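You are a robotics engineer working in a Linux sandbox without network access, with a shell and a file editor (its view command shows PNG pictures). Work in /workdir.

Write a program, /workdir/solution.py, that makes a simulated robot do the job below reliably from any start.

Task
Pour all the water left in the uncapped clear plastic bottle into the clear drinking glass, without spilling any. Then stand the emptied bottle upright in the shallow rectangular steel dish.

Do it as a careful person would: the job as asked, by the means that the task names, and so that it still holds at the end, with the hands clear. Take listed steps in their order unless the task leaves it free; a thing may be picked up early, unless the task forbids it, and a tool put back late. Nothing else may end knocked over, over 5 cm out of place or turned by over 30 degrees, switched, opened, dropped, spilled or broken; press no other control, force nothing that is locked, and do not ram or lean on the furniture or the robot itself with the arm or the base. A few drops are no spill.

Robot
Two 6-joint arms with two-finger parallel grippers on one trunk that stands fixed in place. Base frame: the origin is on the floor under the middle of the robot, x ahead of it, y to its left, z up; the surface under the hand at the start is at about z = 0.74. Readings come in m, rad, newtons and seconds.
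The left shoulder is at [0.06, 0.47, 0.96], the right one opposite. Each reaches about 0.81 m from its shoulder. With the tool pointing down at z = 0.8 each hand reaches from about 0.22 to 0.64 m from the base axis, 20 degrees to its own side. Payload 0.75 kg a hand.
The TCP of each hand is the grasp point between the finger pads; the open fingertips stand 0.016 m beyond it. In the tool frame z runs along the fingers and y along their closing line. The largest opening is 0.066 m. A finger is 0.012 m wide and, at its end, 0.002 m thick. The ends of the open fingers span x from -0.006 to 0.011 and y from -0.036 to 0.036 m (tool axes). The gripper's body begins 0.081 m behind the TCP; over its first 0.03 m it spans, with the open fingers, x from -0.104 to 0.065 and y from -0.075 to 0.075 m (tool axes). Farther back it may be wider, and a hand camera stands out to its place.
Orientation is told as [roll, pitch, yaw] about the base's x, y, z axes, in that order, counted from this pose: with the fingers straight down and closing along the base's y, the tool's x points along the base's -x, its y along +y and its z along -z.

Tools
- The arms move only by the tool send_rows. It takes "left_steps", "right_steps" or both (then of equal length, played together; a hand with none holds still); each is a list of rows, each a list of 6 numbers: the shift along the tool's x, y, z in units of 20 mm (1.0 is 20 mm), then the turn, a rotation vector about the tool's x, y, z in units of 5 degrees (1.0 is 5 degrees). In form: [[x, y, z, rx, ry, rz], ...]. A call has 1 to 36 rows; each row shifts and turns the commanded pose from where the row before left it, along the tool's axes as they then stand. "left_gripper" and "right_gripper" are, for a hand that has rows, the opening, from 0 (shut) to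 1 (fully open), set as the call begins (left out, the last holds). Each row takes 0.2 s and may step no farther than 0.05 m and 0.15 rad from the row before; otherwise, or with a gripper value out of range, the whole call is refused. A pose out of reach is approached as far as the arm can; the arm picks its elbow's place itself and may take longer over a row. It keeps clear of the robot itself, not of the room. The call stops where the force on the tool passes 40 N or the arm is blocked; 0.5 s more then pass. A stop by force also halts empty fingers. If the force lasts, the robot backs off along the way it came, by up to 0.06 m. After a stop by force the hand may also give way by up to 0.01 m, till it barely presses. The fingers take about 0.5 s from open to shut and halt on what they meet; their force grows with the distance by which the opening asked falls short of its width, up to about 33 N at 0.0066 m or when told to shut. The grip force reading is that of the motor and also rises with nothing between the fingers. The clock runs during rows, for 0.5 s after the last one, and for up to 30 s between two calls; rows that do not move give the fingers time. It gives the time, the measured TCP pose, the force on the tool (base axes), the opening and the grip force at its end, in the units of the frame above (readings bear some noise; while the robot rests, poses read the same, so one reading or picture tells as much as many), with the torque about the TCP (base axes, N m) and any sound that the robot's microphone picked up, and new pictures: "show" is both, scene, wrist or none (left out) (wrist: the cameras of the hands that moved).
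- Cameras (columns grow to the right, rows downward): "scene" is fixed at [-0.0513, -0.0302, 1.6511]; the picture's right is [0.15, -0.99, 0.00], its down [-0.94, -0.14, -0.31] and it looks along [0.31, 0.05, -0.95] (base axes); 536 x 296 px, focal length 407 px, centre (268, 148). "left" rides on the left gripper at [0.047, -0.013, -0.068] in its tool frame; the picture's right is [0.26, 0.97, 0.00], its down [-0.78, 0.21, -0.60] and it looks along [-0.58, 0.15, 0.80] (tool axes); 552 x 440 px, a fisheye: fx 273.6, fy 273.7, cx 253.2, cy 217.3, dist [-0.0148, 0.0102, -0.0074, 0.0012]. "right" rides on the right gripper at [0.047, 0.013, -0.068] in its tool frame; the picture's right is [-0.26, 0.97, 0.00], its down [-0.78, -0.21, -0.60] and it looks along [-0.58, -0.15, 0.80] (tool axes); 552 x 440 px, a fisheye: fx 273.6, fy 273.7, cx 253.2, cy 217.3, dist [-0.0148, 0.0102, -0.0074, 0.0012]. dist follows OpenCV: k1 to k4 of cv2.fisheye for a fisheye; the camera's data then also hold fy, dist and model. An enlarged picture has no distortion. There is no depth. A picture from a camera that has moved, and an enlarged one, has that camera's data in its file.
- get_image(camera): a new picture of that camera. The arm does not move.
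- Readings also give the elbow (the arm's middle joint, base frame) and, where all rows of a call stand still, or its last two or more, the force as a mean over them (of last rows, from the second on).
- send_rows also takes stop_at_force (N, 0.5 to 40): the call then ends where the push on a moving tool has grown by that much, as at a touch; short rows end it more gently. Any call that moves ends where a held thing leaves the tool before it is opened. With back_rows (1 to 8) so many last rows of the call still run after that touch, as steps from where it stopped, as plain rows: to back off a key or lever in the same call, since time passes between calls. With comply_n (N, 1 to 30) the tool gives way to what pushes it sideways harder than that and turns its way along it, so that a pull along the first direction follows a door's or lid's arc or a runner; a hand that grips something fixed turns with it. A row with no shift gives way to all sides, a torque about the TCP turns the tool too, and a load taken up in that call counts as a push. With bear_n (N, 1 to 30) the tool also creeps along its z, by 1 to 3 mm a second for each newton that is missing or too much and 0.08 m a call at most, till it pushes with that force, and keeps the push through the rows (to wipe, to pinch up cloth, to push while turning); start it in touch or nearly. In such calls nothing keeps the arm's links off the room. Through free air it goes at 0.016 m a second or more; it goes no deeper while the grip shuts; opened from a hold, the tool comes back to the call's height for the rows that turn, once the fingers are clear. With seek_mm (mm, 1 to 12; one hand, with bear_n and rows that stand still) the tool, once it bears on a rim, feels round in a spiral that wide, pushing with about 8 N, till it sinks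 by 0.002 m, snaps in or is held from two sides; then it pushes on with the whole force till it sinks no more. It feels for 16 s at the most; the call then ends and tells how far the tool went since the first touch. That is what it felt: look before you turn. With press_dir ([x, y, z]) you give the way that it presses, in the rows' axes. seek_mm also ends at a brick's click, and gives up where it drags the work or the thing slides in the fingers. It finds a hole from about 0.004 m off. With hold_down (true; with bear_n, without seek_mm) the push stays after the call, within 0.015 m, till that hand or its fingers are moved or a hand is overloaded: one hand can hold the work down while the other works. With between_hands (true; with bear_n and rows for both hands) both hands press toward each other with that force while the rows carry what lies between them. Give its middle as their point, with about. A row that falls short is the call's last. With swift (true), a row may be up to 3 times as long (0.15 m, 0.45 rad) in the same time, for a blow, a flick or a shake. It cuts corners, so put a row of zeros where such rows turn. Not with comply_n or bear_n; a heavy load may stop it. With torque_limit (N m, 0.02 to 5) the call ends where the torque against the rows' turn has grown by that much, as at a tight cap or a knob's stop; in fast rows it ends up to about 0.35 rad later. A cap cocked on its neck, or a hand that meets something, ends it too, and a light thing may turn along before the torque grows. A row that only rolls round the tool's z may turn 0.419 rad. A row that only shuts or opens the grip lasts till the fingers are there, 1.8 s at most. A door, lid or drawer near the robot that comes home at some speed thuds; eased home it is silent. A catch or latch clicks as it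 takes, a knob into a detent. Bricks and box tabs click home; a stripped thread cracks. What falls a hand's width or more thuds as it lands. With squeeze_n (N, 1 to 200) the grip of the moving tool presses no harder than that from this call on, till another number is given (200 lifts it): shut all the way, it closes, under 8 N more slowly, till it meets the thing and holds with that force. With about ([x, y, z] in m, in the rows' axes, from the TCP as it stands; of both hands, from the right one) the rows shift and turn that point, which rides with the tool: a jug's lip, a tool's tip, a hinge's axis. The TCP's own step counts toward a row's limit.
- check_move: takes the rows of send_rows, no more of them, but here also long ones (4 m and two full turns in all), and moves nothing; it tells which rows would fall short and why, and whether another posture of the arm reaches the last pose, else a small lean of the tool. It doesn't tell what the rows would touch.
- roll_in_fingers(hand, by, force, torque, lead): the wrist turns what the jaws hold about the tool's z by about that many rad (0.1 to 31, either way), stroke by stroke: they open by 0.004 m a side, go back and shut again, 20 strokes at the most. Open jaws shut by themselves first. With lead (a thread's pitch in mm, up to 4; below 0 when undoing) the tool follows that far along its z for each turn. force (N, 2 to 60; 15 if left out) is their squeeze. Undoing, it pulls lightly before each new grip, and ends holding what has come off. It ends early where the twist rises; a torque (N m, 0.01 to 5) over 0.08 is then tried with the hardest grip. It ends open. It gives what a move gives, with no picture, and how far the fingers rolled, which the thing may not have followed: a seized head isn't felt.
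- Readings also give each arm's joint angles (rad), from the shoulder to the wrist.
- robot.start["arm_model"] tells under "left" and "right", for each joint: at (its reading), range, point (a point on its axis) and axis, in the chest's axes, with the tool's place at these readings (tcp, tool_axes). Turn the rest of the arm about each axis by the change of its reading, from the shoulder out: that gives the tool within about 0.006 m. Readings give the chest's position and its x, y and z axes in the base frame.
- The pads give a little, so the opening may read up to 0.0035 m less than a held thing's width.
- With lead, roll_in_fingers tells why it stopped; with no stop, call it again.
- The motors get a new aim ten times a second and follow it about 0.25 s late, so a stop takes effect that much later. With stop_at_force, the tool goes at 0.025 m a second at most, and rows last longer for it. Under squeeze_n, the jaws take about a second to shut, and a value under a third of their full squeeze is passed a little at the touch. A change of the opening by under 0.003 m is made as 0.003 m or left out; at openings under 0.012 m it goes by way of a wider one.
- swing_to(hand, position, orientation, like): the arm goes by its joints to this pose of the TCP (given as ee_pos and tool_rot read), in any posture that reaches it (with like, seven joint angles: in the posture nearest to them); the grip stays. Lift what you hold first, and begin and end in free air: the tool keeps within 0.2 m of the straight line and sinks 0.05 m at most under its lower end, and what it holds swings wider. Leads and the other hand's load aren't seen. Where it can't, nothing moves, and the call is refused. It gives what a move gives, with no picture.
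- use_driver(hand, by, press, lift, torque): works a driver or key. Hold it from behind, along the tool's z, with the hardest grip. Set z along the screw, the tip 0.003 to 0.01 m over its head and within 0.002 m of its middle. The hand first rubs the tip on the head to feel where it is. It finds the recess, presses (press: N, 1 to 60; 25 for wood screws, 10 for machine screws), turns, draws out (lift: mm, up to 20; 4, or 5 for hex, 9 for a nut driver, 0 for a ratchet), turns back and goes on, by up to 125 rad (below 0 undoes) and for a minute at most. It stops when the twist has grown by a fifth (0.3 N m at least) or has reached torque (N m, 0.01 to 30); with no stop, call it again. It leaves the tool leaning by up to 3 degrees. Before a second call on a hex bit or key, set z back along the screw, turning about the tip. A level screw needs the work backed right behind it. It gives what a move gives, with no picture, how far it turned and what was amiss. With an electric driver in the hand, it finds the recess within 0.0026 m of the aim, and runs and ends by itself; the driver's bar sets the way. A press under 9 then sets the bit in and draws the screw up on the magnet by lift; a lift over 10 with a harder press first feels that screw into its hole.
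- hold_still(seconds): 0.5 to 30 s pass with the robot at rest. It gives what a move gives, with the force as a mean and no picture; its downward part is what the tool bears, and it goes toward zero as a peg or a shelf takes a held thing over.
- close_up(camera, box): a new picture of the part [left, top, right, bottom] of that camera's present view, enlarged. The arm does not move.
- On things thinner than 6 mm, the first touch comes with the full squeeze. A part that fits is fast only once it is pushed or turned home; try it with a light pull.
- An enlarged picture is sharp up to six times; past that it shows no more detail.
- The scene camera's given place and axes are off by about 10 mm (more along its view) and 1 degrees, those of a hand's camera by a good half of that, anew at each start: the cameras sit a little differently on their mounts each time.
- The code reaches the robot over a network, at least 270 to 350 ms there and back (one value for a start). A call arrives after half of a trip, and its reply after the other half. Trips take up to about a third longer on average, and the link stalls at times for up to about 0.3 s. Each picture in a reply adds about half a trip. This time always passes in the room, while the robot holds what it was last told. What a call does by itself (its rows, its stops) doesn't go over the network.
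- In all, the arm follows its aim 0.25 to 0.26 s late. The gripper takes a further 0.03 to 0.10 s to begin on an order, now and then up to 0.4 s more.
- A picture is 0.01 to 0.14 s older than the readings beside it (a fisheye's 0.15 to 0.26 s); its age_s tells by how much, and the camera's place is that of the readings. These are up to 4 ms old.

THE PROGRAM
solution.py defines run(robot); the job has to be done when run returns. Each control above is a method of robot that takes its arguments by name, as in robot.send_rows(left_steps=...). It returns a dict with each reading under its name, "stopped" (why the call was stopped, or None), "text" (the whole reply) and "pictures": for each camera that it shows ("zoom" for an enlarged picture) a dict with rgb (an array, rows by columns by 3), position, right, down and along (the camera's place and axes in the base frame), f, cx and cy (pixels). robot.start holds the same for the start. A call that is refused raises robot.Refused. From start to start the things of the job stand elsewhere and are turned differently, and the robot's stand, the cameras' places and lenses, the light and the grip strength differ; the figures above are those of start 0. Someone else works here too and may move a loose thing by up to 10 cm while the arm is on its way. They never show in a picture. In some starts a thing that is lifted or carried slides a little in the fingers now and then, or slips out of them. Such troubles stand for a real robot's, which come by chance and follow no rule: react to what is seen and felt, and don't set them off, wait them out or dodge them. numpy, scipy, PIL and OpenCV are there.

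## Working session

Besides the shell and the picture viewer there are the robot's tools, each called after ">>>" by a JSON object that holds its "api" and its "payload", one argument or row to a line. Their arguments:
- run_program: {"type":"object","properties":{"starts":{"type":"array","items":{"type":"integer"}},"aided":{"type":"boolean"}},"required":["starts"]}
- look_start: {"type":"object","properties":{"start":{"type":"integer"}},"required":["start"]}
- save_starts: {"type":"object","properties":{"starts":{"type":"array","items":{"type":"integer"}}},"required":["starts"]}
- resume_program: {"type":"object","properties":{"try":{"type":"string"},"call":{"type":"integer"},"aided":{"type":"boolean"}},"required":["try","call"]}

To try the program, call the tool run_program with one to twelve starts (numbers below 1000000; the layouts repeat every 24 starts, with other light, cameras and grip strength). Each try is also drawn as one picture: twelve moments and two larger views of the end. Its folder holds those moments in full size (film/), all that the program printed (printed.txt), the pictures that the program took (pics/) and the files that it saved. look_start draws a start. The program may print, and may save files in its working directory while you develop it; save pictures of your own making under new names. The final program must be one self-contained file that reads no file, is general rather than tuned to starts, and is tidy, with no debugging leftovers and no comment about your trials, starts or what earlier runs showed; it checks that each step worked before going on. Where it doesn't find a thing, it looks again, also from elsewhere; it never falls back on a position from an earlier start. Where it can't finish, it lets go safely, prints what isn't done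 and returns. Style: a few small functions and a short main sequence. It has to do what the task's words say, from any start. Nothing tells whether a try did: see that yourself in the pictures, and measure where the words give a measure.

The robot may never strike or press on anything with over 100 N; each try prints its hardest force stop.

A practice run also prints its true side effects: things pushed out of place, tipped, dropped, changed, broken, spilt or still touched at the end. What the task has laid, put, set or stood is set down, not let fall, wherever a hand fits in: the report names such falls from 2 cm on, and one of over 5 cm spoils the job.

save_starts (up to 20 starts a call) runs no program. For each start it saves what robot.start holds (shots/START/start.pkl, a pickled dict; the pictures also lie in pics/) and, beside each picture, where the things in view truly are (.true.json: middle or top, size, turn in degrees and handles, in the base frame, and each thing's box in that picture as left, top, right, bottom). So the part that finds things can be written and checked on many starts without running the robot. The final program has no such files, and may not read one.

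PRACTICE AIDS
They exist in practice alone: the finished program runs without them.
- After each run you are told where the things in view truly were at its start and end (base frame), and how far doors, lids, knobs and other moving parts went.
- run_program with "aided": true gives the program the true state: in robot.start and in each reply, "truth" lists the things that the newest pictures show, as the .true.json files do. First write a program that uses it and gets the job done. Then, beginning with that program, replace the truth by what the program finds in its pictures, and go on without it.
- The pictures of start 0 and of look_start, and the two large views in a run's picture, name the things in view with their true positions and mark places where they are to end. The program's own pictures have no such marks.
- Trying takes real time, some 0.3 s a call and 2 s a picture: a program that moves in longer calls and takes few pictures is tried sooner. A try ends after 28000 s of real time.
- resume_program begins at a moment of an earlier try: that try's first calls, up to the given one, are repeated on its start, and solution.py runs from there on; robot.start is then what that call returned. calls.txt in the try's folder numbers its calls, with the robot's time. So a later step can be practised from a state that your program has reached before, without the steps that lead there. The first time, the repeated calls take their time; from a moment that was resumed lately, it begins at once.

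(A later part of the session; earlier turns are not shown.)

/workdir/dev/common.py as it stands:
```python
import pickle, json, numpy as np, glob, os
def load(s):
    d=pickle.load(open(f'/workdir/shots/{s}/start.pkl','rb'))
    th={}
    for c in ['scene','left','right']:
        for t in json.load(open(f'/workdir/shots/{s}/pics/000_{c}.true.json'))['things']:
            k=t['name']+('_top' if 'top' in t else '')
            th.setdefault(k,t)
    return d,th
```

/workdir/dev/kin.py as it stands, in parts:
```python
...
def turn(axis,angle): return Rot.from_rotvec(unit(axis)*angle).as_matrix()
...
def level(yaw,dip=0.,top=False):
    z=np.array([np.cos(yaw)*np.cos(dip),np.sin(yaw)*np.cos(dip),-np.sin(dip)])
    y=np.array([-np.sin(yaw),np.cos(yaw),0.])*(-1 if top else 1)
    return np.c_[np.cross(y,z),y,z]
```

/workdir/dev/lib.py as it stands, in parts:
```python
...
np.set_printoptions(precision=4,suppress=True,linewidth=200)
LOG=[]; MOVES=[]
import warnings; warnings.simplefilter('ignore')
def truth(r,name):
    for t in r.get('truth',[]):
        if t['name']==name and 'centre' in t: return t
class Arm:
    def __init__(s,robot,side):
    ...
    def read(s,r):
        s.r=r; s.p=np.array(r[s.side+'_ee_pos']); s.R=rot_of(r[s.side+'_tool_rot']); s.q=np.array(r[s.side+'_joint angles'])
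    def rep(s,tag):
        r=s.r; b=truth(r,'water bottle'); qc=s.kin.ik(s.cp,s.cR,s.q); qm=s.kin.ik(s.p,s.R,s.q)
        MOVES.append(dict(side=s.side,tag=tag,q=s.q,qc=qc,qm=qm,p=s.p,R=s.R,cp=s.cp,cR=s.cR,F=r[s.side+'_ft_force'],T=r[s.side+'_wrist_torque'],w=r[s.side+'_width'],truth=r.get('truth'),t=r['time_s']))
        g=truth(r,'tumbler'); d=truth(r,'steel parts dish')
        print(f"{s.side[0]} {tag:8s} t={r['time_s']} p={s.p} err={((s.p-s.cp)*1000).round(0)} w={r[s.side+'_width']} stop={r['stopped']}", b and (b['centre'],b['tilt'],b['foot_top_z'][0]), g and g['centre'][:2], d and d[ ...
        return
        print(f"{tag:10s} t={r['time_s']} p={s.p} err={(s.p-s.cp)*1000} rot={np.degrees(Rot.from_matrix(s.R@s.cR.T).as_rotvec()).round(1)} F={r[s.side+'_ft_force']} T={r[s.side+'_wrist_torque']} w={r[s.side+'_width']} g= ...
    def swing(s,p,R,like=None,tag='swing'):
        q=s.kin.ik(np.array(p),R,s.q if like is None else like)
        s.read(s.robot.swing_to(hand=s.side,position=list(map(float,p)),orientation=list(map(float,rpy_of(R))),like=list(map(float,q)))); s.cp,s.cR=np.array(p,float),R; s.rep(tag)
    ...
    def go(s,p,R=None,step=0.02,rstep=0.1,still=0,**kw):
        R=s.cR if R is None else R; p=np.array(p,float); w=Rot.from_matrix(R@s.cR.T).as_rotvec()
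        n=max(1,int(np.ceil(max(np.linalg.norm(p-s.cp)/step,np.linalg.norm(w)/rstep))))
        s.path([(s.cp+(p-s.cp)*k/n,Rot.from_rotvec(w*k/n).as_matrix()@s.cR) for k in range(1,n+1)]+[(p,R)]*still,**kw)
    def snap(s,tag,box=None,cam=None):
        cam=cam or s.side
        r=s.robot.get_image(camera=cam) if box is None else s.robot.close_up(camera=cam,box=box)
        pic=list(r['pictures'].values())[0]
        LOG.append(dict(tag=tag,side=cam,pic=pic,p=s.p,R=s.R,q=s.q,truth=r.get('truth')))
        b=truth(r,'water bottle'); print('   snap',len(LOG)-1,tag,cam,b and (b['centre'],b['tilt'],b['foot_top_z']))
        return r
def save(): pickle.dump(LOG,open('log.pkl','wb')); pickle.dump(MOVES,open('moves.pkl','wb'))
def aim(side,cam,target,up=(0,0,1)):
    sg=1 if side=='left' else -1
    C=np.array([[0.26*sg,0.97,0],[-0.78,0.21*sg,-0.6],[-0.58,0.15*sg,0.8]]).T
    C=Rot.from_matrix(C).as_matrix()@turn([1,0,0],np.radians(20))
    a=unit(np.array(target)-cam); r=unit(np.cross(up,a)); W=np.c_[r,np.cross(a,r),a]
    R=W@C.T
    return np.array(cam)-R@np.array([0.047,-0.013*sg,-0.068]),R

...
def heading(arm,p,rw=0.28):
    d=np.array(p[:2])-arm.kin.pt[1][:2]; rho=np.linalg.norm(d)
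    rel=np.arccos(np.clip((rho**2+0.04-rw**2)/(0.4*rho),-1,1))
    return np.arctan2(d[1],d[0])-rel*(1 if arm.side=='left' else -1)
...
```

View /workdir/dev/w.png

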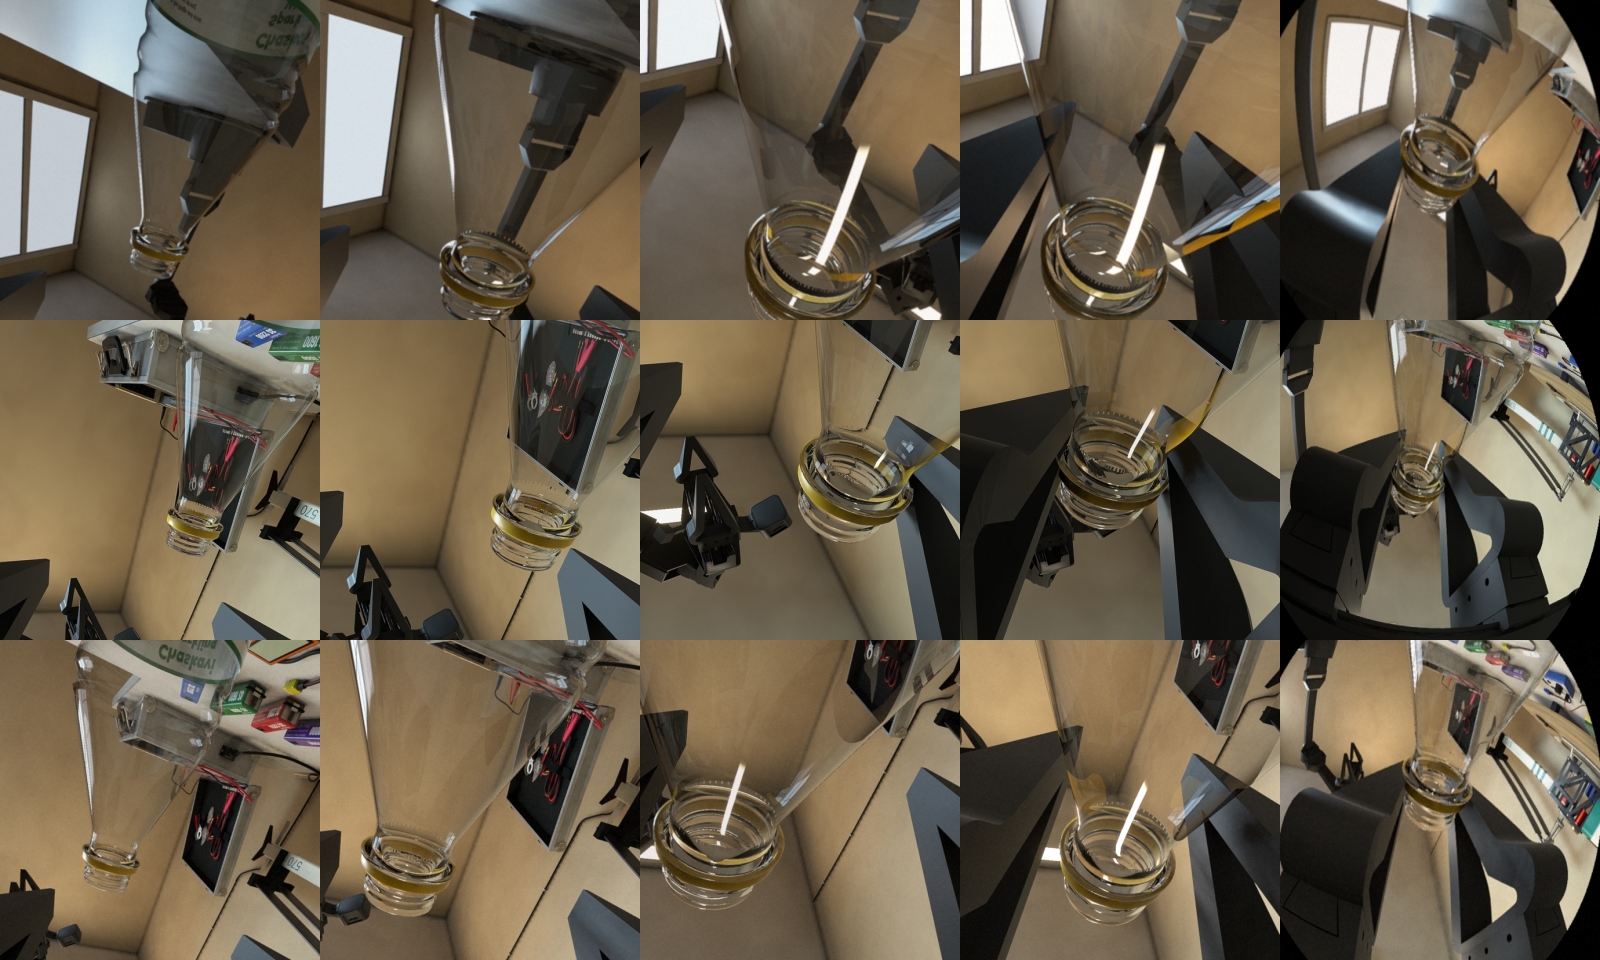

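```bash
cd /workdir/dev && python3 - <<'EOF'
s=open('lib.py').read()
s=s.replace("LOG=[]; MOVES=[]","LOG=[]; MOVES=[]\n_out=open('out.txt','w')\ndef print(*a):\n    _out.write(' '.join(str(x) for x in a)+'\\n'); _out.flush()\n")
open('lib.py','w').write(s)
EOF
cat > e3.py <<'EOF'
def run(robot):
    L,Rt=Arm(robot,'left'),Arm(robot,'right')
    b=np.array(truth(robot.start,'water bottle')['centre'])
    try:
        L.go(L.cp+[0,0,0.05]); Rt.go([0.25,-0.25,1.1])
        p,R=aim('right',np.array([b[0]-0.02,b[1]-0.28,1.1]),np.r_[b[:2],0.85]); Rt.swing(p,R,like=[0.9,0.2,0,1.3,0,1.5,0]); Rt.snap('o')
        neck=np.r_[b[:2],0.94]; R=level(heading(L,neck,0.36))
        L.swing(neck-0.06*R[:,2]+[0,0,0.12],R,like=[0.9,0.3,0,2.1,0,-0.8,0])
        L.go(neck-0.06*R[:,2]+[0,0,0.02]); Rt.snap('o')
        b=np.array(truth(L.r,'water bottle')['centre']); neck=np.r_[b[:2],0.94]
        L.go(neck+0.004*R[:,2]+[0,0,0.02])
        xy=L.cp[:2]
        for h in (0.196,0.196,0.184,0.184,0.172):
            print('--- h',h)
            L.go(np.r_[xy,0.74+h+0.005],tag='at'); L.go(L.cp+[0,0,0.74+h-L.p[2]],tag='at')
            L.go(L.cp,grip=0,still=4,tag='shut'); z=L.cp[2]; 
            if h==0.196: L.snap('shut')
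            for k in range(3): L.go(L.cp+[0,0,0.022],step=0.01,tag='lift')
            for k in (1,-1,1,-1): L.go(L.cp+0.03*k*R[:,1],step=0.01,tag='side')
            if h==0.196: L.snap('held')
            f=truth(L.r,'water bottle')['foot_top_z'][0]
            L.go(L.cp+[0,0,-0.025-0.6*(f-0.74)],step=0.01,tag='down')
            f=truth(L.r,'water bottle')['foot_top_z'][0]
            L.go(L.cp+[0,0,-(f-0.738)],step=0.01,tag='down')
            L.go(L.cp,grip=1,still=3,tag='open')
            L.go(np.r_[xy,0.99],tag='up')
    finally: save()
EOF
cat kin.py lib.py e3.py > ../solution.py
cat > rel.py <<'EOF'
import pickle,sys,numpy as np
for run in sys.argv[1:]:
    print('==',run); line=''
    for m in pickle.load(open(f'/workdir/runs/{run}/moves.pkl','rb')):
        b=[t for t in m['truth'] if t['name']=='water bottle']
        if m['side']=='left' and b and m['tag'] in('shut','lift','side','down','open'):
            b=b[0]; d=m['R'].T@(np.array(b['centre'])-m['p'])*1000
            line+=f"{m['tag'][:2]}:{d[0]:.0f}/{m['w']*1000:.1f}/{(b['foot_top_z'][0]-0.74)*1000:.0f} "
            if m['tag']=='open': print(line,d.round(0),b['tilt']); line=''
    print(line)
EOF
```

```text
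(no output)
```

>>> {"api": "run_program", "payload": {
  "starts": [0,12,6],
  "aided": true
}}

```text
start 0: the program ran to its end; ended at 134 s after 82 calls; force stops 0; side effects: none; picture: runs/006_start0/film.png
truly, at the start (base frame, m): water bottle middle [0.234, 0.071, 0.846], turned 26.0 degrees; tumbler middle [0.38, 0.137, 0.786], turned 155.0 degrees; steel parts dish top [0.256, -0.107, 0.742], turned -5.0 degrees; steel parts dish middle [0.256, -0.107, 0.75], turned -5.0 degrees; cell checker middle [0.53, -0.11, 0.749], turned -90.0 degrees; elevator stick middle [0.582, 0.053, 0.81], turned to 0.0 degrees (shut 0.0, open 26.0); aileron gimbal middle [0.582, 0.053, 0.777], turned to 0.0 degrees (shut 0.0, open 26.0); checker lead middle [0.599, -0.15, 0.743]; radio transmitter middle [0.584, 0.1, 0.768], turned -90.0 degrees; three-cell battery pack middle [0.528, -0.345, 0.754], turned -76.0 degrees; kitchen scale tare button middle [0.479, 0.285, 0.759], slid to -0.0 (shut 0.0, open 0.002); checker plug middle [0.629, -0.206, 0.745], turned 175.0 degrees; rudder gimbal middle [0.582, 0.147, 0.777], turned to 0.0 degrees (shut 0.0, open 26.0)
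truly, at the end (base frame, m): water bottle middle [0.234, 0.079, 0.846], turned 15.0 degrees; tumbler middle [0.38, 0.137, 0.786], turned 155.0 degrees; steel parts dish top [0.256, -0.107, 0.742], turned -5.0 degrees; steel parts dish middle [0.256, -0.107, 0.75], turned -5.0 degrees; throttle stick middle [0.568, 0.147, 0.806], turned to -26.0 degrees (shut -26.0, open 26.0); elevator stick middle [0.582, 0.053, 0.81], turned to 0.0 degrees (shut 0.0, open 26.0); radio transmitter middle [0.584, 0.1, 0.768], turned -90.0 degrees; aileron gimbal middle [0.582, 0.053, 0.777], turned to 0.0 degrees (shut 0.0, open 26.0); checker step key middle [0.512, -0.138, 0.759], slid to -0.0 (shut 0.0, open 0.002); rudder gimbal middle [0.582, 0.147, 0.777], turned to 0.0 degrees (shut 0.0, open 26.0); cell checker middle [0.53, -0.11, 0.749], turned -90.0 degrees; motor hold switch middle [0.628, 0.034, 0.804], turned to 18.0 degrees (shut -18.0, open 18.0)
truly, parts that move: elevator stick turns from 0 (shut) to 26 (open) degrees: 0 at the start, 0 to 0 on the way, 0 at the end; aileron gimbal turns from 0 (shut) to 26 (open) degrees: 0 at the start, 0 to 0 on the way, 0 at the end; kitchen scale tare button slides from 0 (shut) to 2 (open) mm: -0 at the start, -0 to -0 on the way, -0 at the end; rudder gimbal turns from 0 (shut) to 26 (open) degrees: 0 at the start, 0 to 0 on the way, 0 at the end; checker step key slides from 0 (shut) to 2 (open) mm: -0 at the start, -0 to -0 on the way, -0 at the end; throttle stick turns from -26 (shut) to 26 (open) degrees: -26 at the start, -26 to -26 on the way, -26 at the end; motor hold switch turns from -18 (shut) to 18 (open) degrees: 18 at the start, 18 to 18 on the way, 18 at the end

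start 12: the program ran to its end; ended at 129 s after 82 calls; force stops 0; side effects: none; picture: runs/006_start12/film.png
truly, at the start (base frame, m): water bottle middle [0.402, 0.102, 0.846], turned 32.0 degrees; tumbler middle [0.276, 0.354, 0.786], turned 81.0 degrees; steel parts dish top [0.312, -0.212, 0.742], turned 64.0 degrees; steel parts dish middle [0.312, -0.212, 0.75], turned 64.0 degrees; checker step key middle [0.512, -0.138, 0.759], slid to -0.0 (shut 0.0, open 0.002); cell checker middle [0.53, -0.11, 0.749], turned -90.0 degrees; kitchen scale tare button middle [0.479, 0.285, 0.759], slid to -0.0 (shut 0.0, open 0.002); aileron gimbal middle [0.582, 0.053, 0.777], turned to 0.0 degrees (shut 0.0, open 26.0); rudder gimbal middle [0.582, 0.147, 0.777], turned to 0.0 degrees (shut 0.0, open 26.0); radio transmitter middle [0.584, 0.1, 0.768], turned -90.0 degrees; checker lead middle [0.599, -0.15, 0.743]; lid middle [0.35, 0.45, 0.746], turned -90.0 degrees; kitchen scale middle [0.565, 0.34, 0.749], turned -90.0 degrees; checker plug middle [0.629, -0.206, 0.745], turned 175.0 degrees; three-cell battery pack middle [0.528, -0.345, 0.754], turned -76.0 degrees; steel box latch middle [0.695, 0.23, 0.817], turned to -0.0 degrees (shut 0.0, open 110.0)
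truly, at the end (base frame, m): water bottle middle [0.408, 0.097, 0.846], turned 33.0 degrees; tumbler middle [0.276, 0.354, 0.786], turned 81.0 degrees; steel parts dish top [0.312, -0.212, 0.742], turned 64.0 degrees; throttle stick middle [0.568, 0.147, 0.806], turned to -26.0 degrees (shut -26.0, open 26.0); elevator stick middle [0.582, 0.053, 0.81], turned to 0.0 degrees (shut 0.0, open 26.0); radio transmitter middle [0.584, 0.1, 0.768], turned -90.0 degrees; rudder gimbal middle [0.582, 0.147, 0.777], turned to 0.0 degrees (shut 0.0, open 26.0); aileron gimbal middle [0.582, 0.053, 0.777], turned to 0.0 degrees (shut 0.0, open 26.0); motor hold switch middle [0.628, 0.034, 0.804], turned to 18.0 degrees (shut -18.0, open 18.0); cell checker middle [0.53, -0.11, 0.749], turned -90.0 degrees; checker step key middle [0.512, -0.138, 0.759], slid to -0.0 (shut 0.0, open 0.002); steel box latch middle [0.695, 0.23, 0.817], turned to -0.0 degrees (shut 0.0, open 110.0); steel parts dish middle [0.312, -0.212, 0.75], turned 64.0 degrees; kitchen scale middle [0.565, 0.34, 0.749], turned -90.0 degrees; servo horn middle [0.707, 0.022, 0.781], turned to 22.0 degrees (shut -70.0, open 70.0); servo middle [0.7, 0.015, 0.759], turned -90.0 degrees
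truly, parts that move: checker step key slides from 0 (shut) to 2 (open) mm: -0 at the start, -0 to -0 on the way, -0 at the end; kitchen scale tare button slides from 0 (shut) to 2 (open) mm: -0 at the start, -0 to -0 on the way, -0 at the end; aileron gimbal turns from 0 (shut) to 26 (open) degrees: 0 at the start, 0 to 0 on the way, 0 at the end; rudder gimbal turns from 0 (shut) to 26 (open) degrees: 0 at the start, 0 to 0 on the way, 0 at the end; steel box latch turns from 0 (shut) to 110 (open) degrees: -0 at the start, -0 to -0 on the way, -0 at the end; tester knob turns from -120 (shut) to 120 (open) degrees: 0 at the start, 0 to 0 on the way, 0 at the end; elevator stick turns from 0 (shut) to 26 (open) degrees: 0 at the start, 0 to 0 on the way, 0 at the end; motor hold switch turns from -18 (shut) to 18 (open) degrees: 18 at the start, 18 to 18 on the way, 18 at the end

start 6: the program ran to its end; ended at 130 s after 82 calls; force stops 0; side effects: none; picture: runs/006_start6/film.png
truly, at the start (base frame, m): water bottle middle [0.3, -0.057, 0.846], turned -17.0 degrees; tumbler middle [0.249, 0.08, 0.786], turned 6.0 degrees; steel parts dish top [0.258, -0.24, 0.742], turned -157.0 degrees; elevator stick middle [0.582, 0.003, 0.81], turned to 0.0 degrees (shut 0.0, open 26.0); kitchen scale tare button middle [0.479, 0.235, 0.759], slid to -0.0 (shut 0.0, open 0.002); radio transmitter middle [0.584, 0.05, 0.768], turned -90.0 degrees; rudder gimbal middle [0.582, 0.097, 0.777], turned to 0.0 degrees (shut 0.0, open 26.0); aileron gimbal middle [0.582, 0.003, 0.777], turned to 0.0 degrees (shut 0.0, open 26.0); steel parts dish middle [0.258, -0.24, 0.75], turned -157.0 degrees
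truly, at the end (base frame, m): water bottle middle [0.285, -0.085, 0.846], turned -23.0 degrees; tumbler middle [0.249, 0.08, 0.786], turned 6.0 degrees; steel parts dish top [0.258, -0.24, 0.742], turned -157.0 degrees; steel parts dish middle [0.258, -0.24, 0.75], turned -157.0 degrees; checker step key middle [0.512, -0.188, 0.759], slid to -0.0 (shut 0.0, open 0.002); cell checker middle [0.53, -0.16, 0.749], turned -90.0 degrees; elevator stick middle [0.582, 0.003, 0.81], turned to 0.0 degrees (shut 0.0, open 26.0); aileron gimbal middle [0.582, 0.003, 0.777], turned to 0.0 degrees (shut 0.0, open 26.0); radio transmitter middle [0.584, 0.05, 0.768], turned -90.0 degrees; rudder gimbal middle [0.582, 0.097, 0.777], turned to 0.0 degrees (shut 0.0, open 26.0); checker lead middle [0.599, -0.2, 0.743]; kitchen scale tare button middle [0.479, 0.235, 0.759], slid to -0.0 (shut 0.0, open 0.002); three-cell battery pack middle [0.528, -0.396, 0.754], turned -76.0 degrees; checker plug middle [0.629, -0.256, 0.745], turned 175.0 degrees
truly, parts that move: elevator stick turns from 0 (shut) to 26 (open) degrees: 0 at the start, 0 to 0 on the way, 0 at the end; kitchen scale tare button slides from 0 (shut) to 2 (open) mm: -0 at the start, -0 to -0 on the way, -0 at the end; rudder gimbal turns from 0 (shut) to 26 (open) degrees: 0 at the start, 0 to 0 on the way, 0 at the end; aileron gimbal turns from 0 (shut) to 26 (open) degrees: 0 at the start, 0 to 0 on the way, 0 at the end; checker step key slides from 0 (shut) to 2 (open) mm: -0 at the start, -0 to -0 on the way, -0 at the end; throttle stick turns from -26 (shut) to 26 (open) degrees: -26 at the start, -26 to -26 on the way, -26 at the end; motor hold switch turns from -18 (shut) to 18 (open) degrees: 18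 at the start, 18 to 18 on the way, 18 at the end
```

```bash
cd /workdir/dev && python3 rel.py 006_start0 006_start12 006_start6; grep -h "left the tool" ../runs/006_start*/out.txt | cut -c1-120
```

```text
== 006_start0
sh:89/25.4/-1 li:99/25.7/0 li:114/22.8/5 li:119/20.2/17 si:120/20.2/30 si:121/19.4/19 si:120/19.4/29 si:121/19.4/19 do:119/19.4/-1 do:120/19.4/-1 op:122/66.0/0  [122. -16.  -8.] 0
sh:88/25.3/-1 li:99/25.6/-1 li:99/21.0/19 li:99/21.0/38 si:100/21.0/51 si:100/21.0/41 si:99/21.0/50 si:99/21.0/40 do:99/21.0/6 do:98/21.0/0 op:99/65.8/0  [ 99. -10.  -8.] 0
sh:76/32.8/0 li:77/32.8/10 li:76/32.8/31 li:78/32.8/52 si:77/32.8/63 si:77/32.8/53 si:84/28.2/55 si:84/28.2/45 do:83/28.2/8 do:82/28.2/0 op:84/66.0/0  [ 84.  -6. -10.] 0
sh:77/32.2/0 li:77/32.2/9 li:78/32.2/31 li:78/32.2/51 si:78/32.2/63 si:78/32.2/53 si:78/32.2/62 si:78/32.2/53 do:83/27.5/1 do:84/27.5/-1 op:85/66.0/0  [ 85.  -0. -10.] 0
sh:65/39.8/-1 li:77/32.4/0 li:77/31.4/20 li:78/31.4/41 si:78/31.4/51 si:78/31.4/42 si:78/31.4/50 si:78/31.4/42 do:77/31.4/3 do:77/31.4/-1 op:77/66.0/0  [77. -2. -9.] 0

== 006_start12
sh:87/26.3/-2 li:88/26.0/1 li:87/26.0/22 li:86/26.0/42 si:86/26.0/62 si:86/26.0/46 si:86/26.0/61 si:87/26.0/46 do:88/26.0/13 do:89/25.8/-1 op:87/65.8/0  [87.  7. -1.] 0
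sh:88/26.0/-1 li:88/25.8/1 li:87/25.8/23 li:87/25.8/43 si:87/25.8/63 si:87/25.8/47 si:87/25.8/62 si:87/25.8/47 do:89/25.8/12 do:88/25.8/-1 op:89/65.8/0  [89. 10.  0.] 0
sh:74/35.3/-1 li:81/35.8/-1 li:82/30.0/20 li:81/30.0/41 si:81/30.0/58 si:81/30.0/41 si:81/30.0/57 si:81/30.0/41 do:82/30.0/10 do:83/29.7/0 op:83/65.8/0  [83. 10.  1.] 0
sh:76/35.0/-1 li:76/34.2/2 li:80/31.1/19 li:80/31.1/39 si:79/31.1/58 si:80/31.1/43 si:80/31.1/57 si:79/31.1/43 do:81/31.1/10 do:81/31.1/-1 op:82/66.1/0  [82.  6.  4.] 0
sh:61/45.4/-1 li:62/45.1/7 li:60/45.1/29 li:60/45.1/48 si:60/45.1/68 si:60/45.1/52 si:61/45.1/66 si:60/45.1/50 do:62/45.1/10 do:62/45.1/-1 op:64/66.1/0  [64.  8.  3.] 0

== 006_start6
sh:86/22.9/-1 li:86/22.9/3 li:86/22.9/22 li:86/22.9/42 si:86/22.9/44 si:86/22.9/46 si:87/22.9/46 si:86/22.9/47 do:90/22.2/13 do:91/22.2/-1 op:90/66.0/0  [ 90. -18.   2.] 0
sh:87/23.6/-1 li:87/23.6/0 li:87/23.6/20 li:88/23.6/39 si:88/23.6/39 si:87/23.4/41 si:88/23.6/41 si:88/23.4/43 do:87/23.6/14 do:87/23.6/0 op:87/66.0/0  [ 87. -18.   5.] 0
sh:73/31.6/-1 li:73/31.5/1 li:99/31.9/0 li:100/22.8/17 si:99/22.8/17 si:99/22.5/19 si:100/22.5/19 si:99/22.5/20 do:100/22.5/5 do:100/22.5/-1 op:99/66.0/0  [ 99. -20.  10.] 0
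sh:74/30.7/0 li:74/30.4/1 li:74/30.4/23 li:75/30.4/44 si:75/30.4/44 si:75/30.4/45 si:75/30.4/45 si:74/30.4/46 do:74/30.4/14 do:74/30.4/0 op:74/66.0/0  [ 74. -23.  13.] 0
sh:60/39.4/0 li:61/39.4/3 li:91/25.3/0 li:91/25.3/4 si:97/25.0/0 si:96/25.0/1 si:97/25.0/1 si:97/25.0/2 do:97/25.0/-1 do:97/24.9/-1 op:94/65.7/0  [ 94. -26.  18.] 0

l lift     t=115.9 p=[ 0.302  -0.06    0.9383] err=[  0.   1. -27.] w=0.0253 stop=stopped in row 3 (left hand): the held
```

```bash
cd /workdir/dev && sed -i "s/w=r\[s.side+'_width'\],truth/w=r[s.side+'_width'],g=r[s.side+'_gripper_force'],stop=r['stopped'],truth/" lib.py && cat > e4.py <<'EOF'
def run(robot):
    L,Rt=Arm(robot,'left'),Arm(robot,'right')
    b=np.array(truth(robot.start,'water bottle')['centre'])
    try:
        L.go(L.cp+[0,0,0.05]); Rt.go([0.25,-0.25,1.1])
        p,R=aim('right',np.array([b[0]-0.02,b[1]-0.28,1.1]),np.r_[b[:2],0.85]); Rt.swing(p,R,like=[0.9,0.2,0,1.3,0,1.5,0]); Rt.snap('o')
        neck=np.r_[b[:2],0.94]; R=level(heading(L,neck,0.3))
        L.swing(neck-0.06*R[:,2]+[0,0,0.12],R,like=[0.9,0.3,0,2.1,0,-0.8,0])
        L.go(neck-0.06*R[:,2]+[0,0,0.02]); Rt.snap('o')
        b=np.array(truth(L.r,'water bottle')['centre']); neck=np.r_[b[:2],0.94]
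        L.go(neck+0.004*R[:,2]+[0,0,0.02])
        xy=L.cp[:2]; out=np.cross([0,0,1],R[:,2]); ax=np.cross(out,[0,0,1])
        def rel(): return (L.R.T@(np.array(truth(L.r,'water bottle')['centre'])-L.p))[0]
        def down():
            for k in range(6):
                f=truth(L.r,'water bottle')['foot_top_z'][0]
                if f<0.7415: break
                L.go(L.cp+[0,0,-(f-0.738)],step=0.01,tag='down')
            L.go(L.cp,grip=1,still=3,tag='open')
        for h in (0.185,0.16):
            for k in range(4):
                L.go(np.r_[xy,0.99],tag='up')
                L.go(np.r_[xy,0.74+h+0.005],tag='at'); L.go(L.cp+[0,0,0.74+h-L.p[2]],tag='at')
                L.go(L.cp,grip=0,still=4,tag='shut'); r0=rel()
                for k in range(5): L.go(L.cp+[0,0,0.012],step=0.012,tag='lift')
                if rel()-r0<0.008: break
                down()
            L.go(np.r_[xy,1.04],tag='lift')
            L.go(np.r_[xy,1.02],turn(ax,np.radians(40))@R,tag='tilt')
            L.go(np.r_[xy,0.96],turn(ax,np.radians(78))@R,tag='tilt')
            for k in range(16):
                L.go(L.cp+(0.02*(-1)**k)*R[:,2],step=0.005,tag='side')
            for k in range(8):
                L.go(L.cp,still=3,tag='still')
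            Rt.snap('o')
            L.go(np.r_[xy,1.02],turn(ax,np.radians(40))@R,tag='tilt')
            L.go(np.r_[xy,1.02],R,tag='tilt'); down()
    finally: save()
EOF
cat kin.py lib.py e4.py > ../solution.py
cat > rel.py <<'EOF'
import pickle,sys,numpy as np
for run in sys.argv[1:]:
    print('==',run); line=''; last=None
    for m in pickle.load(open(f'/workdir/runs/{run}/moves.pkl','rb')):
        b=[t for t in m['truth'] if t['name']=='water bottle']
        if m['side']=='left' and b and m['tag'] in('shut','lift','side','down','open','tilt','still'):
            b=b[0]; d=m['R'].T@(np.array(b['centre'])-m['p'])*1000
            cur=np.r_[d,m['w']*6000,m['g']]
            if last is None or np.abs(cur-last).max()>2.6 or m['tag']=='shut':
                line+=f" {m['tag'][:2]}@{m['t']:.0f}:{d[0]:.0f},{d[1]:.0f},{d[2]:.0f}/w{m['w']*1000:.1f}/g{m['g']:.0f}/f{(b['foot_top_z'][0]-0.74)*1000:.0f}/t{b['tilt']}"+('!' if m['stop'] else ''); last=cur
            else: line+=m['tag'][0]
            if m['tag']=='open': print(line); line=''
    print(line)
EOF
```

```text
(no output)
```

>>> {"api": "run_program", "payload": {
  "starts": [0,12],
  "aided": true
}}

```text
start 0: the program ran to its end; ended at 176 s after 102 calls; force stops 0; side effects: water bottle is still touched; picture: runs/007_start0/film.png
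truly, at the start (base frame, m): water bottle middle [0.234, 0.071, 0.846], turned 26.0 degrees; tumbler middle [0.38, 0.137, 0.786], turned 155.0 degrees; steel parts dish top [0.256, -0.107, 0.742], turned -5.0 degrees; steel parts dish middle [0.256, -0.107, 0.75], turned -5.0 degrees; cell checker middle [0.53, -0.11, 0.749], turned -90.0 degrees; elevator stick middle [0.582, 0.053, 0.81], turned to 0.0 degrees (shut 0.0, open 26.0); aileron gimbal middle [0.582, 0.053, 0.777], turned to 0.0 degrees (shut 0.0, open 26.0); checker lead middle [0.599, -0.15, 0.743]; radio transmitter middle [0.584, 0.1, 0.768], turned -90.0 degrees; three-cell battery pack middle [0.528, -0.345, 0.754], turned -76.0 degrees; kitchen scale tare button middle [0.479, 0.285, 0.759], slid to -0.0 (shut 0.0, open 0.002); checker plug middle [0.629, -0.206, 0.745], turned 175.0 degrees; rudder gimbal middle [0.582, 0.147, 0.777], turned to 0.0 degrees (shut 0.0, open 26.0)
truly, at the end (base frame, m): water bottle middle [0.213, 0.073, 0.847], turned 30.0 degrees; tumbler middle [0.38, 0.137, 0.786], turned 155.0 degrees; steel parts dish top [0.256, -0.107, 0.742], turned -5.0 degrees; steel parts dish middle [0.256, -0.107, 0.75], turned -5.0 degrees; radio transmitter middle [0.584, 0.1, 0.768], turned -90.0 degrees; kitchen scale tare button middle [0.479, 0.285, 0.759], slid to -0.0 (shut 0.0, open 0.002); throttle stick middle [0.568, 0.147, 0.806], turned to -26.0 degrees (shut -26.0, open 26.0); elevator stick middle [0.582, 0.053, 0.81], turned to 0.0 degrees (shut 0.0, open 26.0); aileron gimbal middle [0.582, 0.053, 0.777], turned to 0.0 degrees (shut 0.0, open 26.0); checker step key middle [0.512, -0.138, 0.759], slid to -0.0 (shut 0.0, open 0.002); cell checker middle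 [0.53, -0.11, 0.749], turned -90.0 degrees; rudder gimbal middle [0.582, 0.147, 0.777], turned to 0.0 degrees (shut 0.0, open 26.0); motor hold switch middle [0.628, 0.034, 0.804], turned to 18.0 degrees (shut -18.0, open 18.0); lid middle [0.35, 0.45, 0.746], turned -90.0 degrees
truly, parts that move: elevator stick turns from 0 (shut) to 26 (open) degrees: 0 at the start, 0 to 0 on the way, 0 at the end; aileron gimbal turns from 0 (shut) to 26 (open) degrees: 0 at the start, 0 to 0 on the way, 0 at the end; kitchen scale tare button slides from 0 (shut) to 2 (open) mm: -0 at the start, -0 to -0 on the way, -0 at the end; rudder gimbal turns from 0 (shut) to 26 (open) degrees: 0 at the start, 0 to 0 on the way, 0 at the end; checker step key slides from 0 (shut) to 2 (open) mm: -0 at the start, -0 to -0 on the way, -0 at the end; throttle stick turns from -26 (shut) to 26 (open) degrees: -26 at the start, -26 to -26 on the way, -26 at the end; motor hold switch turns from -18 (shut) to 18 (open) degrees: 18 at the start, 18 to 18 on the way, 18 at the end

start 12: the program ran to its end; ended at 153 s after 92 calls; force stops 0; side effects: water bottle is still touched; picture: runs/007_start12/film.png
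truly, at the start (base frame, m): water bottle middle [0.402, 0.102, 0.846], turned 32.0 degrees; tumbler middle [0.276, 0.354, 0.786], turned 81.0 degrees; steel parts dish top [0.312, -0.212, 0.742], turned 64.0 degrees; steel parts dish middle [0.312, -0.212, 0.75], turned 64.0 degrees; checker step key middle [0.512, -0.138, 0.759], slid to -0.0 (shut 0.0, open 0.002); cell checker middle [0.53, -0.11, 0.749], turned -90.0 degrees; kitchen scale tare button middle [0.479, 0.285, 0.759], slid to -0.0 (shut 0.0, open 0.002); aileron gimbal middle [0.582, 0.053, 0.777], turned to 0.0 degrees (shut 0.0, open 26.0); rudder gimbal middle [0.582, 0.147, 0.777], turned to 0.0 degrees (shut 0.0, open 26.0); radio transmitter middle [0.584, 0.1, 0.768], turned -90.0 degrees; checker lead middle [0.599, -0.15, 0.743]; lid middle [0.35, 0.45, 0.746], turned -90.0 degrees; kitchen scale middle [0.565, 0.34, 0.749], turned -90.0 degrees; checker plug middle [0.629, -0.206, 0.745], turned 175.0 degrees; three-cell battery pack middle [0.528, -0.345, 0.754], turned -76.0 degrees; steel box latch middle [0.695, 0.23, 0.817], turned to -0.0 degrees (shut 0.0, open 110.0)
truly, at the end (base frame, m): water bottle middle [0.404, 0.098, 0.848], turned 34.0 degrees; tumbler middle [0.276, 0.354, 0.786], turned 81.0 degrees; steel parts dish top [0.312, -0.212, 0.742], turned 64.0 degrees; throttle stick middle [0.568, 0.147, 0.806], turned to -26.0 degrees (shut -26.0, open 26.0); elevator stick middle [0.582, 0.053, 0.81], turned to 0.0 degrees (shut 0.0, open 26.0); radio transmitter middle [0.584, 0.1, 0.768], turned -90.0 degrees; rudder gimbal middle [0.582, 0.147, 0.777], turned to 0.0 degrees (shut 0.0, open 26.0); aileron gimbal middle [0.582, 0.053, 0.777], turned to 0.0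 degrees (shut 0.0, open 26.0); kitchen scale tare button middle [0.479, 0.285, 0.759], slid to -0.0 (shut 0.0, open 0.002); motor hold switch middle [0.628, 0.034, 0.804], turned to 18.0 degrees (shut -18.0, open 18.0); cell checker middle [0.53, -0.11, 0.749], turned -90.0 degrees; checker step key middle [0.512, -0.138, 0.759], slid to -0.0 (shut 0.0, open 0.002); kitchen scale middle [0.565, 0.34, 0.749], turned -90.0 degrees; steel box latch middle [0.695, 0.23, 0.817], turned to -0.0 degrees (shut 0.0, open 110.0); servo horn middle [0.707, 0.022, 0.781], turned to 22.0 degrees (shut -70.0, open 70.0); servo middle [0.7, 0.015, 0.759], turned -90.0 degrees
truly, parts that move: checker step key slides from 0 (shut) to 2 (open) mm: -0 at the start, -0 to -0 on the way, -0 at the end; kitchen scale tare button slides from 0 (shut) to 2 (open) mm: -0 at the start, -0 to -0 on the way, -0 at the end; aileron gimbal turns from 0 (shut) to 26 (open) degrees: 0 at the start, 0 to 0 on the way, 0 at the end; rudder gimbal turns from 0 (shut) to 26 (open) degrees: 0 at the start, 0 to 0 on the way, 0 at the end; steel box latch turns from 0 (shut) to 110 (open) degrees: -0 at the start, -0 to -0 on the way, -0 at the end; tester knob turns from -120 (shut) to 120 (open) degrees: 0 at the start, 0 to 0 on the way, 0 at the end; elevator stick turns from 0 (shut) to 26 (open) degrees: 0 at the start, 0 to 0 on the way, 0 at the end; motor hold switch turns from -18 (shut) to 18 (open) degrees: 18 at the start, 18 to 18 on the way, 18 at the end
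```

```bash
cd /workdir/dev && python3 rel.py 007_start0 007_start12
```

```text
== 007_start0
 sh@23:78,-8,-3/w30.8/g29/f0/t0llllll ti@33:75,-9,-1/w30.4/g27/f101/t38 ti@36:70,-7,1/w30.0/g28/f121/t74ssssssssssssssssssssssss ti@80:75,-11,-1/w29.8/g33/f81/t34 ti@82:90,-10,-2/w23.6/g30/f64/t4 do@85:94,-9,-1/w22.3/g33/f10/t1d op@88:94,-11,-0/w66.0/g0/f0/t0
 sh@95:53,-7,1/w47.0/g32/f0/t0l li@97:69,-8,1/w39.2/g6/f0/t1 li@99:69,-9,1/w37.4/g32/f10/t1l li@102:105,-9,1/w21.8/g33/f-1/t2! op@104:106,-13,2/w65.8/g0/f0/t0
 sh@110:48,-8,2/w51.4/g32/f0/t1llllll ti@121:43,-8,3/w51.4/g31/f122/t40 ti@124:49,-6,1/w43.4/g33/f118/t73ssssssssssssssssssssssss ti@168:55,-10,0/w43.3/g33/f92/t34 ti@170:60,-9,-1/w43.3/g32/f87/t5dd op@176:59,-18,1/w66.0/g0/f0/t1

== 007_start12
 sh@21:77,8,-0/w34.2/g25/f-1/t4llllll ti@31:83,-1,-0/w33.9/g25/f103/t34 ti@34:85,-11,1/w33.6/g25/f114/t70ssssssssssssssssssssssss ti@76:85,-3,-0/w33.6/g25/f76/t32 ti@78:79,6,1/w33.0/g25/f67/t5 do@80:79,7,1/w32.5/g25/f19/t5d op@83:78,0,4/w65.5/g0/f0/t0
 sh@90:48,10,2/w54.0/g24/f-1/t4llllll ti@100:56,3,1/w53.8/g24/f127/t35 ti@103:65,-8,0/w47.3/g24/f124/t71sssss si@113:67,-9,0/w45.9/g25/f103/t70ssssssssssssssssss ti@145:66,-0,0/w45.6/g24/f92/t33 ti@148:60,7,1/w45.6/g24/f84/t7dd op@153:61,0,4/w65.8/g0/f-1/t3
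```

```bash
cd /workdir/dev && cat > fr.py <<'EOF'
import pickle,glob,numpy as np
from common import load
from kin import *
np.set_printoptions(precision=3,suppress=True,linewidth=160)
for run in ['005_start0','005_start6','005_start12','006_start6','007_start12']:
    M=[m for m in pickle.load(open(f'/workdir/runs/{run}/moves.pkl','rb')) if m['side']=='left' and m['qc'] is not None and m['qm'] is not None]
    if run=='005_start12': M=M[:11]
    q=np.array([m['qm'] for m in M]); d=np.array([m['qc']-m['qm'] for m in M]); dq=np.diff(q,axis=0); d=d[1:]
    print(run,'ik-read',np.abs(np.array([m['qm']-m['q'] for m in M])).max(0))
    for j in (0,1,3,4,5,6):
        a=d[dq[:,j]>0.012,j]; b=d[dq[:,j]<-0.012,j]
        f=lambda a: np.percentile(a,[10,50,90]) if len(a) else None
        print('  j',j,'+',f(a),'-',f(b))
EOF
python3 fr.py; python3 - <<'EOF'
import pickle,numpy as np,cv2
t=[]
for r,idx in (('005_start6',(0,1,7,9,12)),('005_start6',(11,13,14,15,10)),('005_start12',(0,1,7,8,11))):
    L=pickle.load(open(f'/workdir/runs/{r}/log.pkl','rb'))
    t.append(np.hstack([cv2.resize(L[i]['pic']['rgb'],(320,320),interpolation=cv2.INTER_AREA) for i in idx]))
cv2.imwrite('w.png',np.vstack(t)[:,:,::-1])
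EOF
```

```text
005_start0 ik-read [0.002 0.001 0.    0.002 0.003 0.003 0.003]
  j 0 + [-0.     0.003  0.005] - [-0.007 -0.003 -0.002]
  j 1 + [-0.018 -0.002  0.001] - [-0.055 -0.045 -0.04 ]
  j 3 + [-0.008 -0.004  0.   ] - [-0.02  -0.015 -0.014]
  j 4 + [-0.004  0.003  0.011] - [-0.015 -0.006  0.002]
  j 5 + [-0.009 -0.002 -0.001] - [-0.017 -0.013 -0.01 ]
  j 6 + [0.001 0.01  0.021] - [-0.018 -0.005  0.001]
005_start6 ik-read [0.002 0.002 0.    0.004 0.005 0.002 0.004]
  j 0 + [0.001 0.001 0.003] - [-0.006 -0.004 -0.002]
  j 1 + [-0.008 -0.003  0.002] - [-0.05  -0.045 -0.033]
  j 3 + [0.    0.001 0.005] - [-0.02  -0.014 -0.008]
  j 4 + [-0.002  0.002  0.011] - [-0.013 -0.004  0.005]
  j 5 + [0.    0.002 0.008] - [-0.015 -0.01  -0.005]
  j 6 + [0.005 0.007 0.014] - [-0.013 -0.008 -0.004]
005_start12 ik-read [0.002 0.001 0.    0.002 0.002 0.002 0.001]
  j 0 + [0.002 0.003 0.003] - [-0.084 -0.048 -0.013]
  j 1 + [-0.009  0.001  0.004] - [-0.072 -0.07  -0.045]
  j 3 + [-0.004 -0.003 -0.001] - [-0.015 -0.013 -0.011]
  j 4 + [0.004 0.005 0.007] - [-0.076  0.002  0.004]
  j 5 + [-0.001  0.005  0.009] - [-0.064 -0.014 -0.008]
  j 6 + [-0.001  0.004  0.005] - [-0.045 -0.026 -0.006]
006_start6 ik-read [0.003 0.003 0.    0.003 0.005 0.003 0.003]
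  j 0 + [0.002 0.003 0.004] - [-0.003 -0.002 -0.001]
  j 1 + [-0.011 -0.006 -0.001] - [-0.054 -0.048 -0.045]
  j 3 + [-0.001  0.001  0.002] - [-0.013 -0.013 -0.013]
  j 4 + [-0.001  0.004  0.009] - [-0.006 -0.003  0.003]
  j 5 + [-0.001  0.004  0.008] - [-0.014 -0.006 -0.   ]
  j 6 + [0.    0.003 0.006] - [-0.008 -0.007 -0.001]
007_start12 ik-read [0.002 0.002 0.    0.002 0.005 0.003 0.004]
  j 0 + [0.001 0.001 0.001] - None
  j 1 + [-0.007 -0.002  0.001] - [-0.047 -0.043 -0.039]
  j 3 + [0.001 0.004 0.005] - [-0.017 -0.014 -0.01 ]
  j 4 + None - None
  j 5 + [-0.002  0.001  0.006] - [-0.014 -0.01  -0.004]
  j 6 + [-0.001 -0.     0.011] - [-0.014 -0.008 -0.004]
```

View /workdir/dev/w.png

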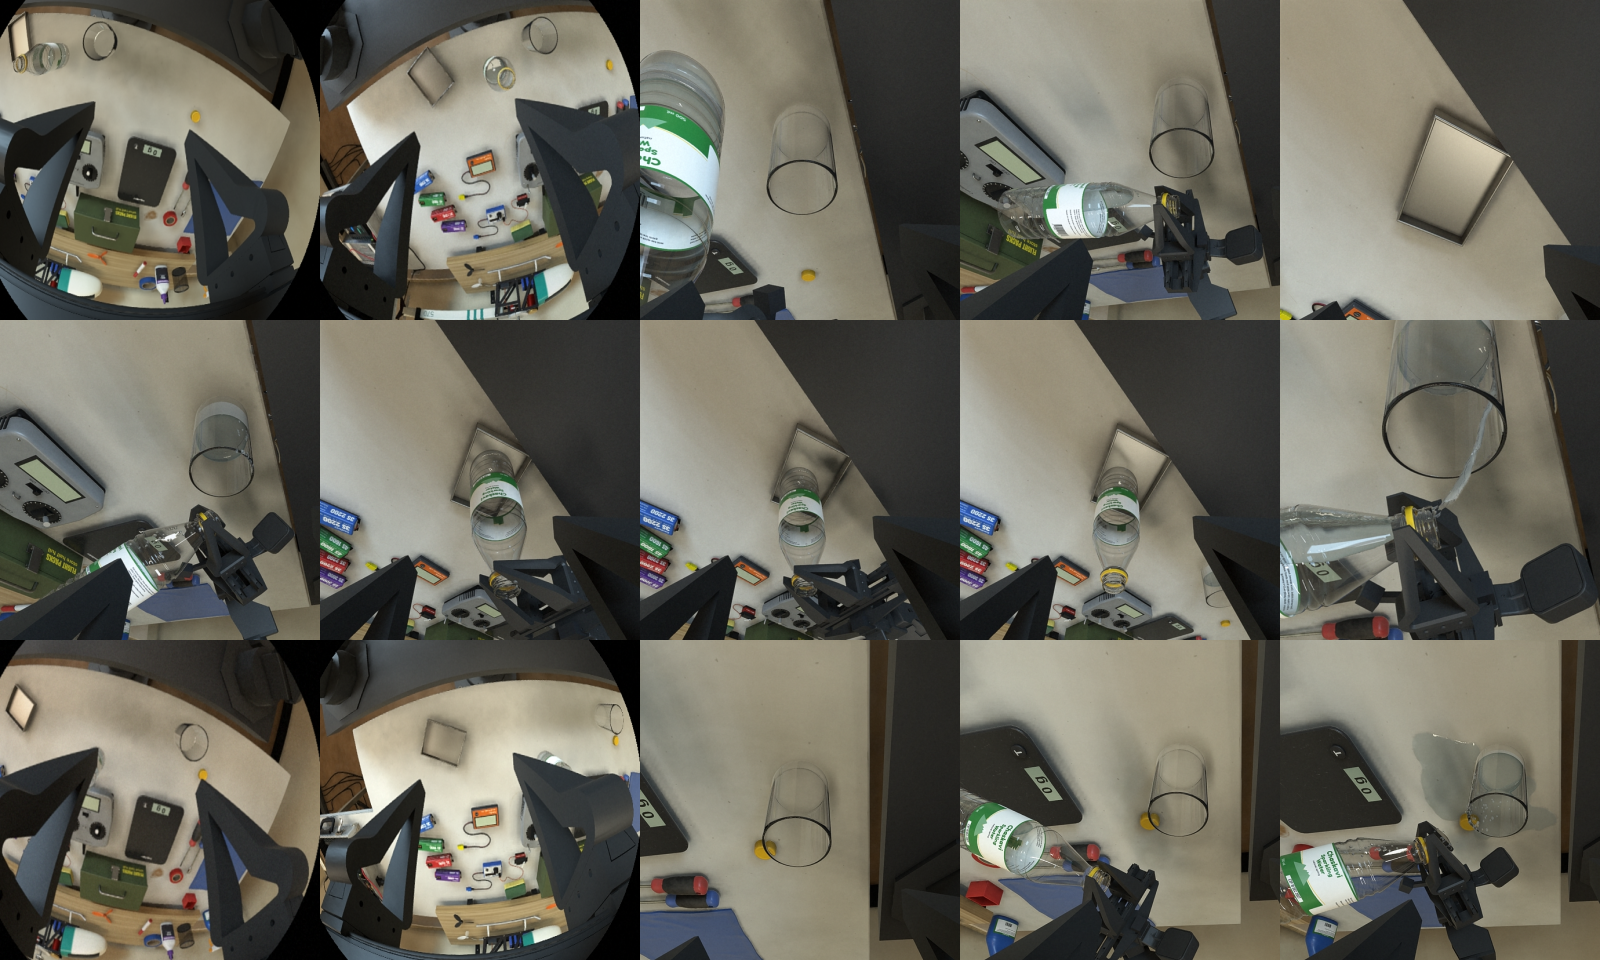

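```bash
cd /workdir/dev && cat > look1.py <<'EOF'
from common import *; import cv2,pickle
def project(p,P):
    v=(P-p['position'])@np.array([p['right'],p['down'],p['along']]).T
    if 'dist' in p:
        r=np.hypot(v[...,0],v[...,1])+1e-9; t=np.arctan2(r,v[...,2]); k=p['dist']; s=t*(1+k[0]*t**2+k[1]*t**4+k[2]*t**6+k[3]*t**8)/r
    else: s=1/v[...,2]
    return (v[...,:2]*s[...,None]*p['f']+[p['cx'],p['cy']]).astype(np.float32)
def rect(p,c,z,half,n):
    g=np.linspace(-half,half,n); X,Y=np.meshgrid(g,g); uv=project(p,np.dstack([c[0]+X,c[1]+Y,0*X+z]))
    return cv2.remap(p['rgb'],uv,None,cv2.INTER_LINEAR)
if __name__=='__main__':
    t=[]
    for s in list(range(1,25)):
        d,th=load(s); t.append(rect(d['pictures']['right'],th['steel parts dish']['centre'],0.76,0.1,200))
    top=np.vstack([np.hstack(t[i:i+8]) for i in range(0,24,8)])
    L=pickle.load(open('/workdir/runs/005_start6/log.pkl','rb'))
    a=cv2.resize(L[12]['pic']['rgb'][170:440,170:440],(533,533),interpolation=cv2.INTER_CUBIC)
    b=cv2.resize(L[13]['pic']['rgb'][160:480,140:460],(533,533),interpolation=cv2.INTER_CUBIC)
    c=cv2.resize(L[9]['pic']['rgb'][200:520,80:400],(534,533),interpolation=cv2.INTER_CUBIC)
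    cv2.imwrite('w.png',np.vstack([top,np.hstack([a,b,c])])[:,:,::-1])
EOF
python3 look1.py
```

```text
(no output)
```

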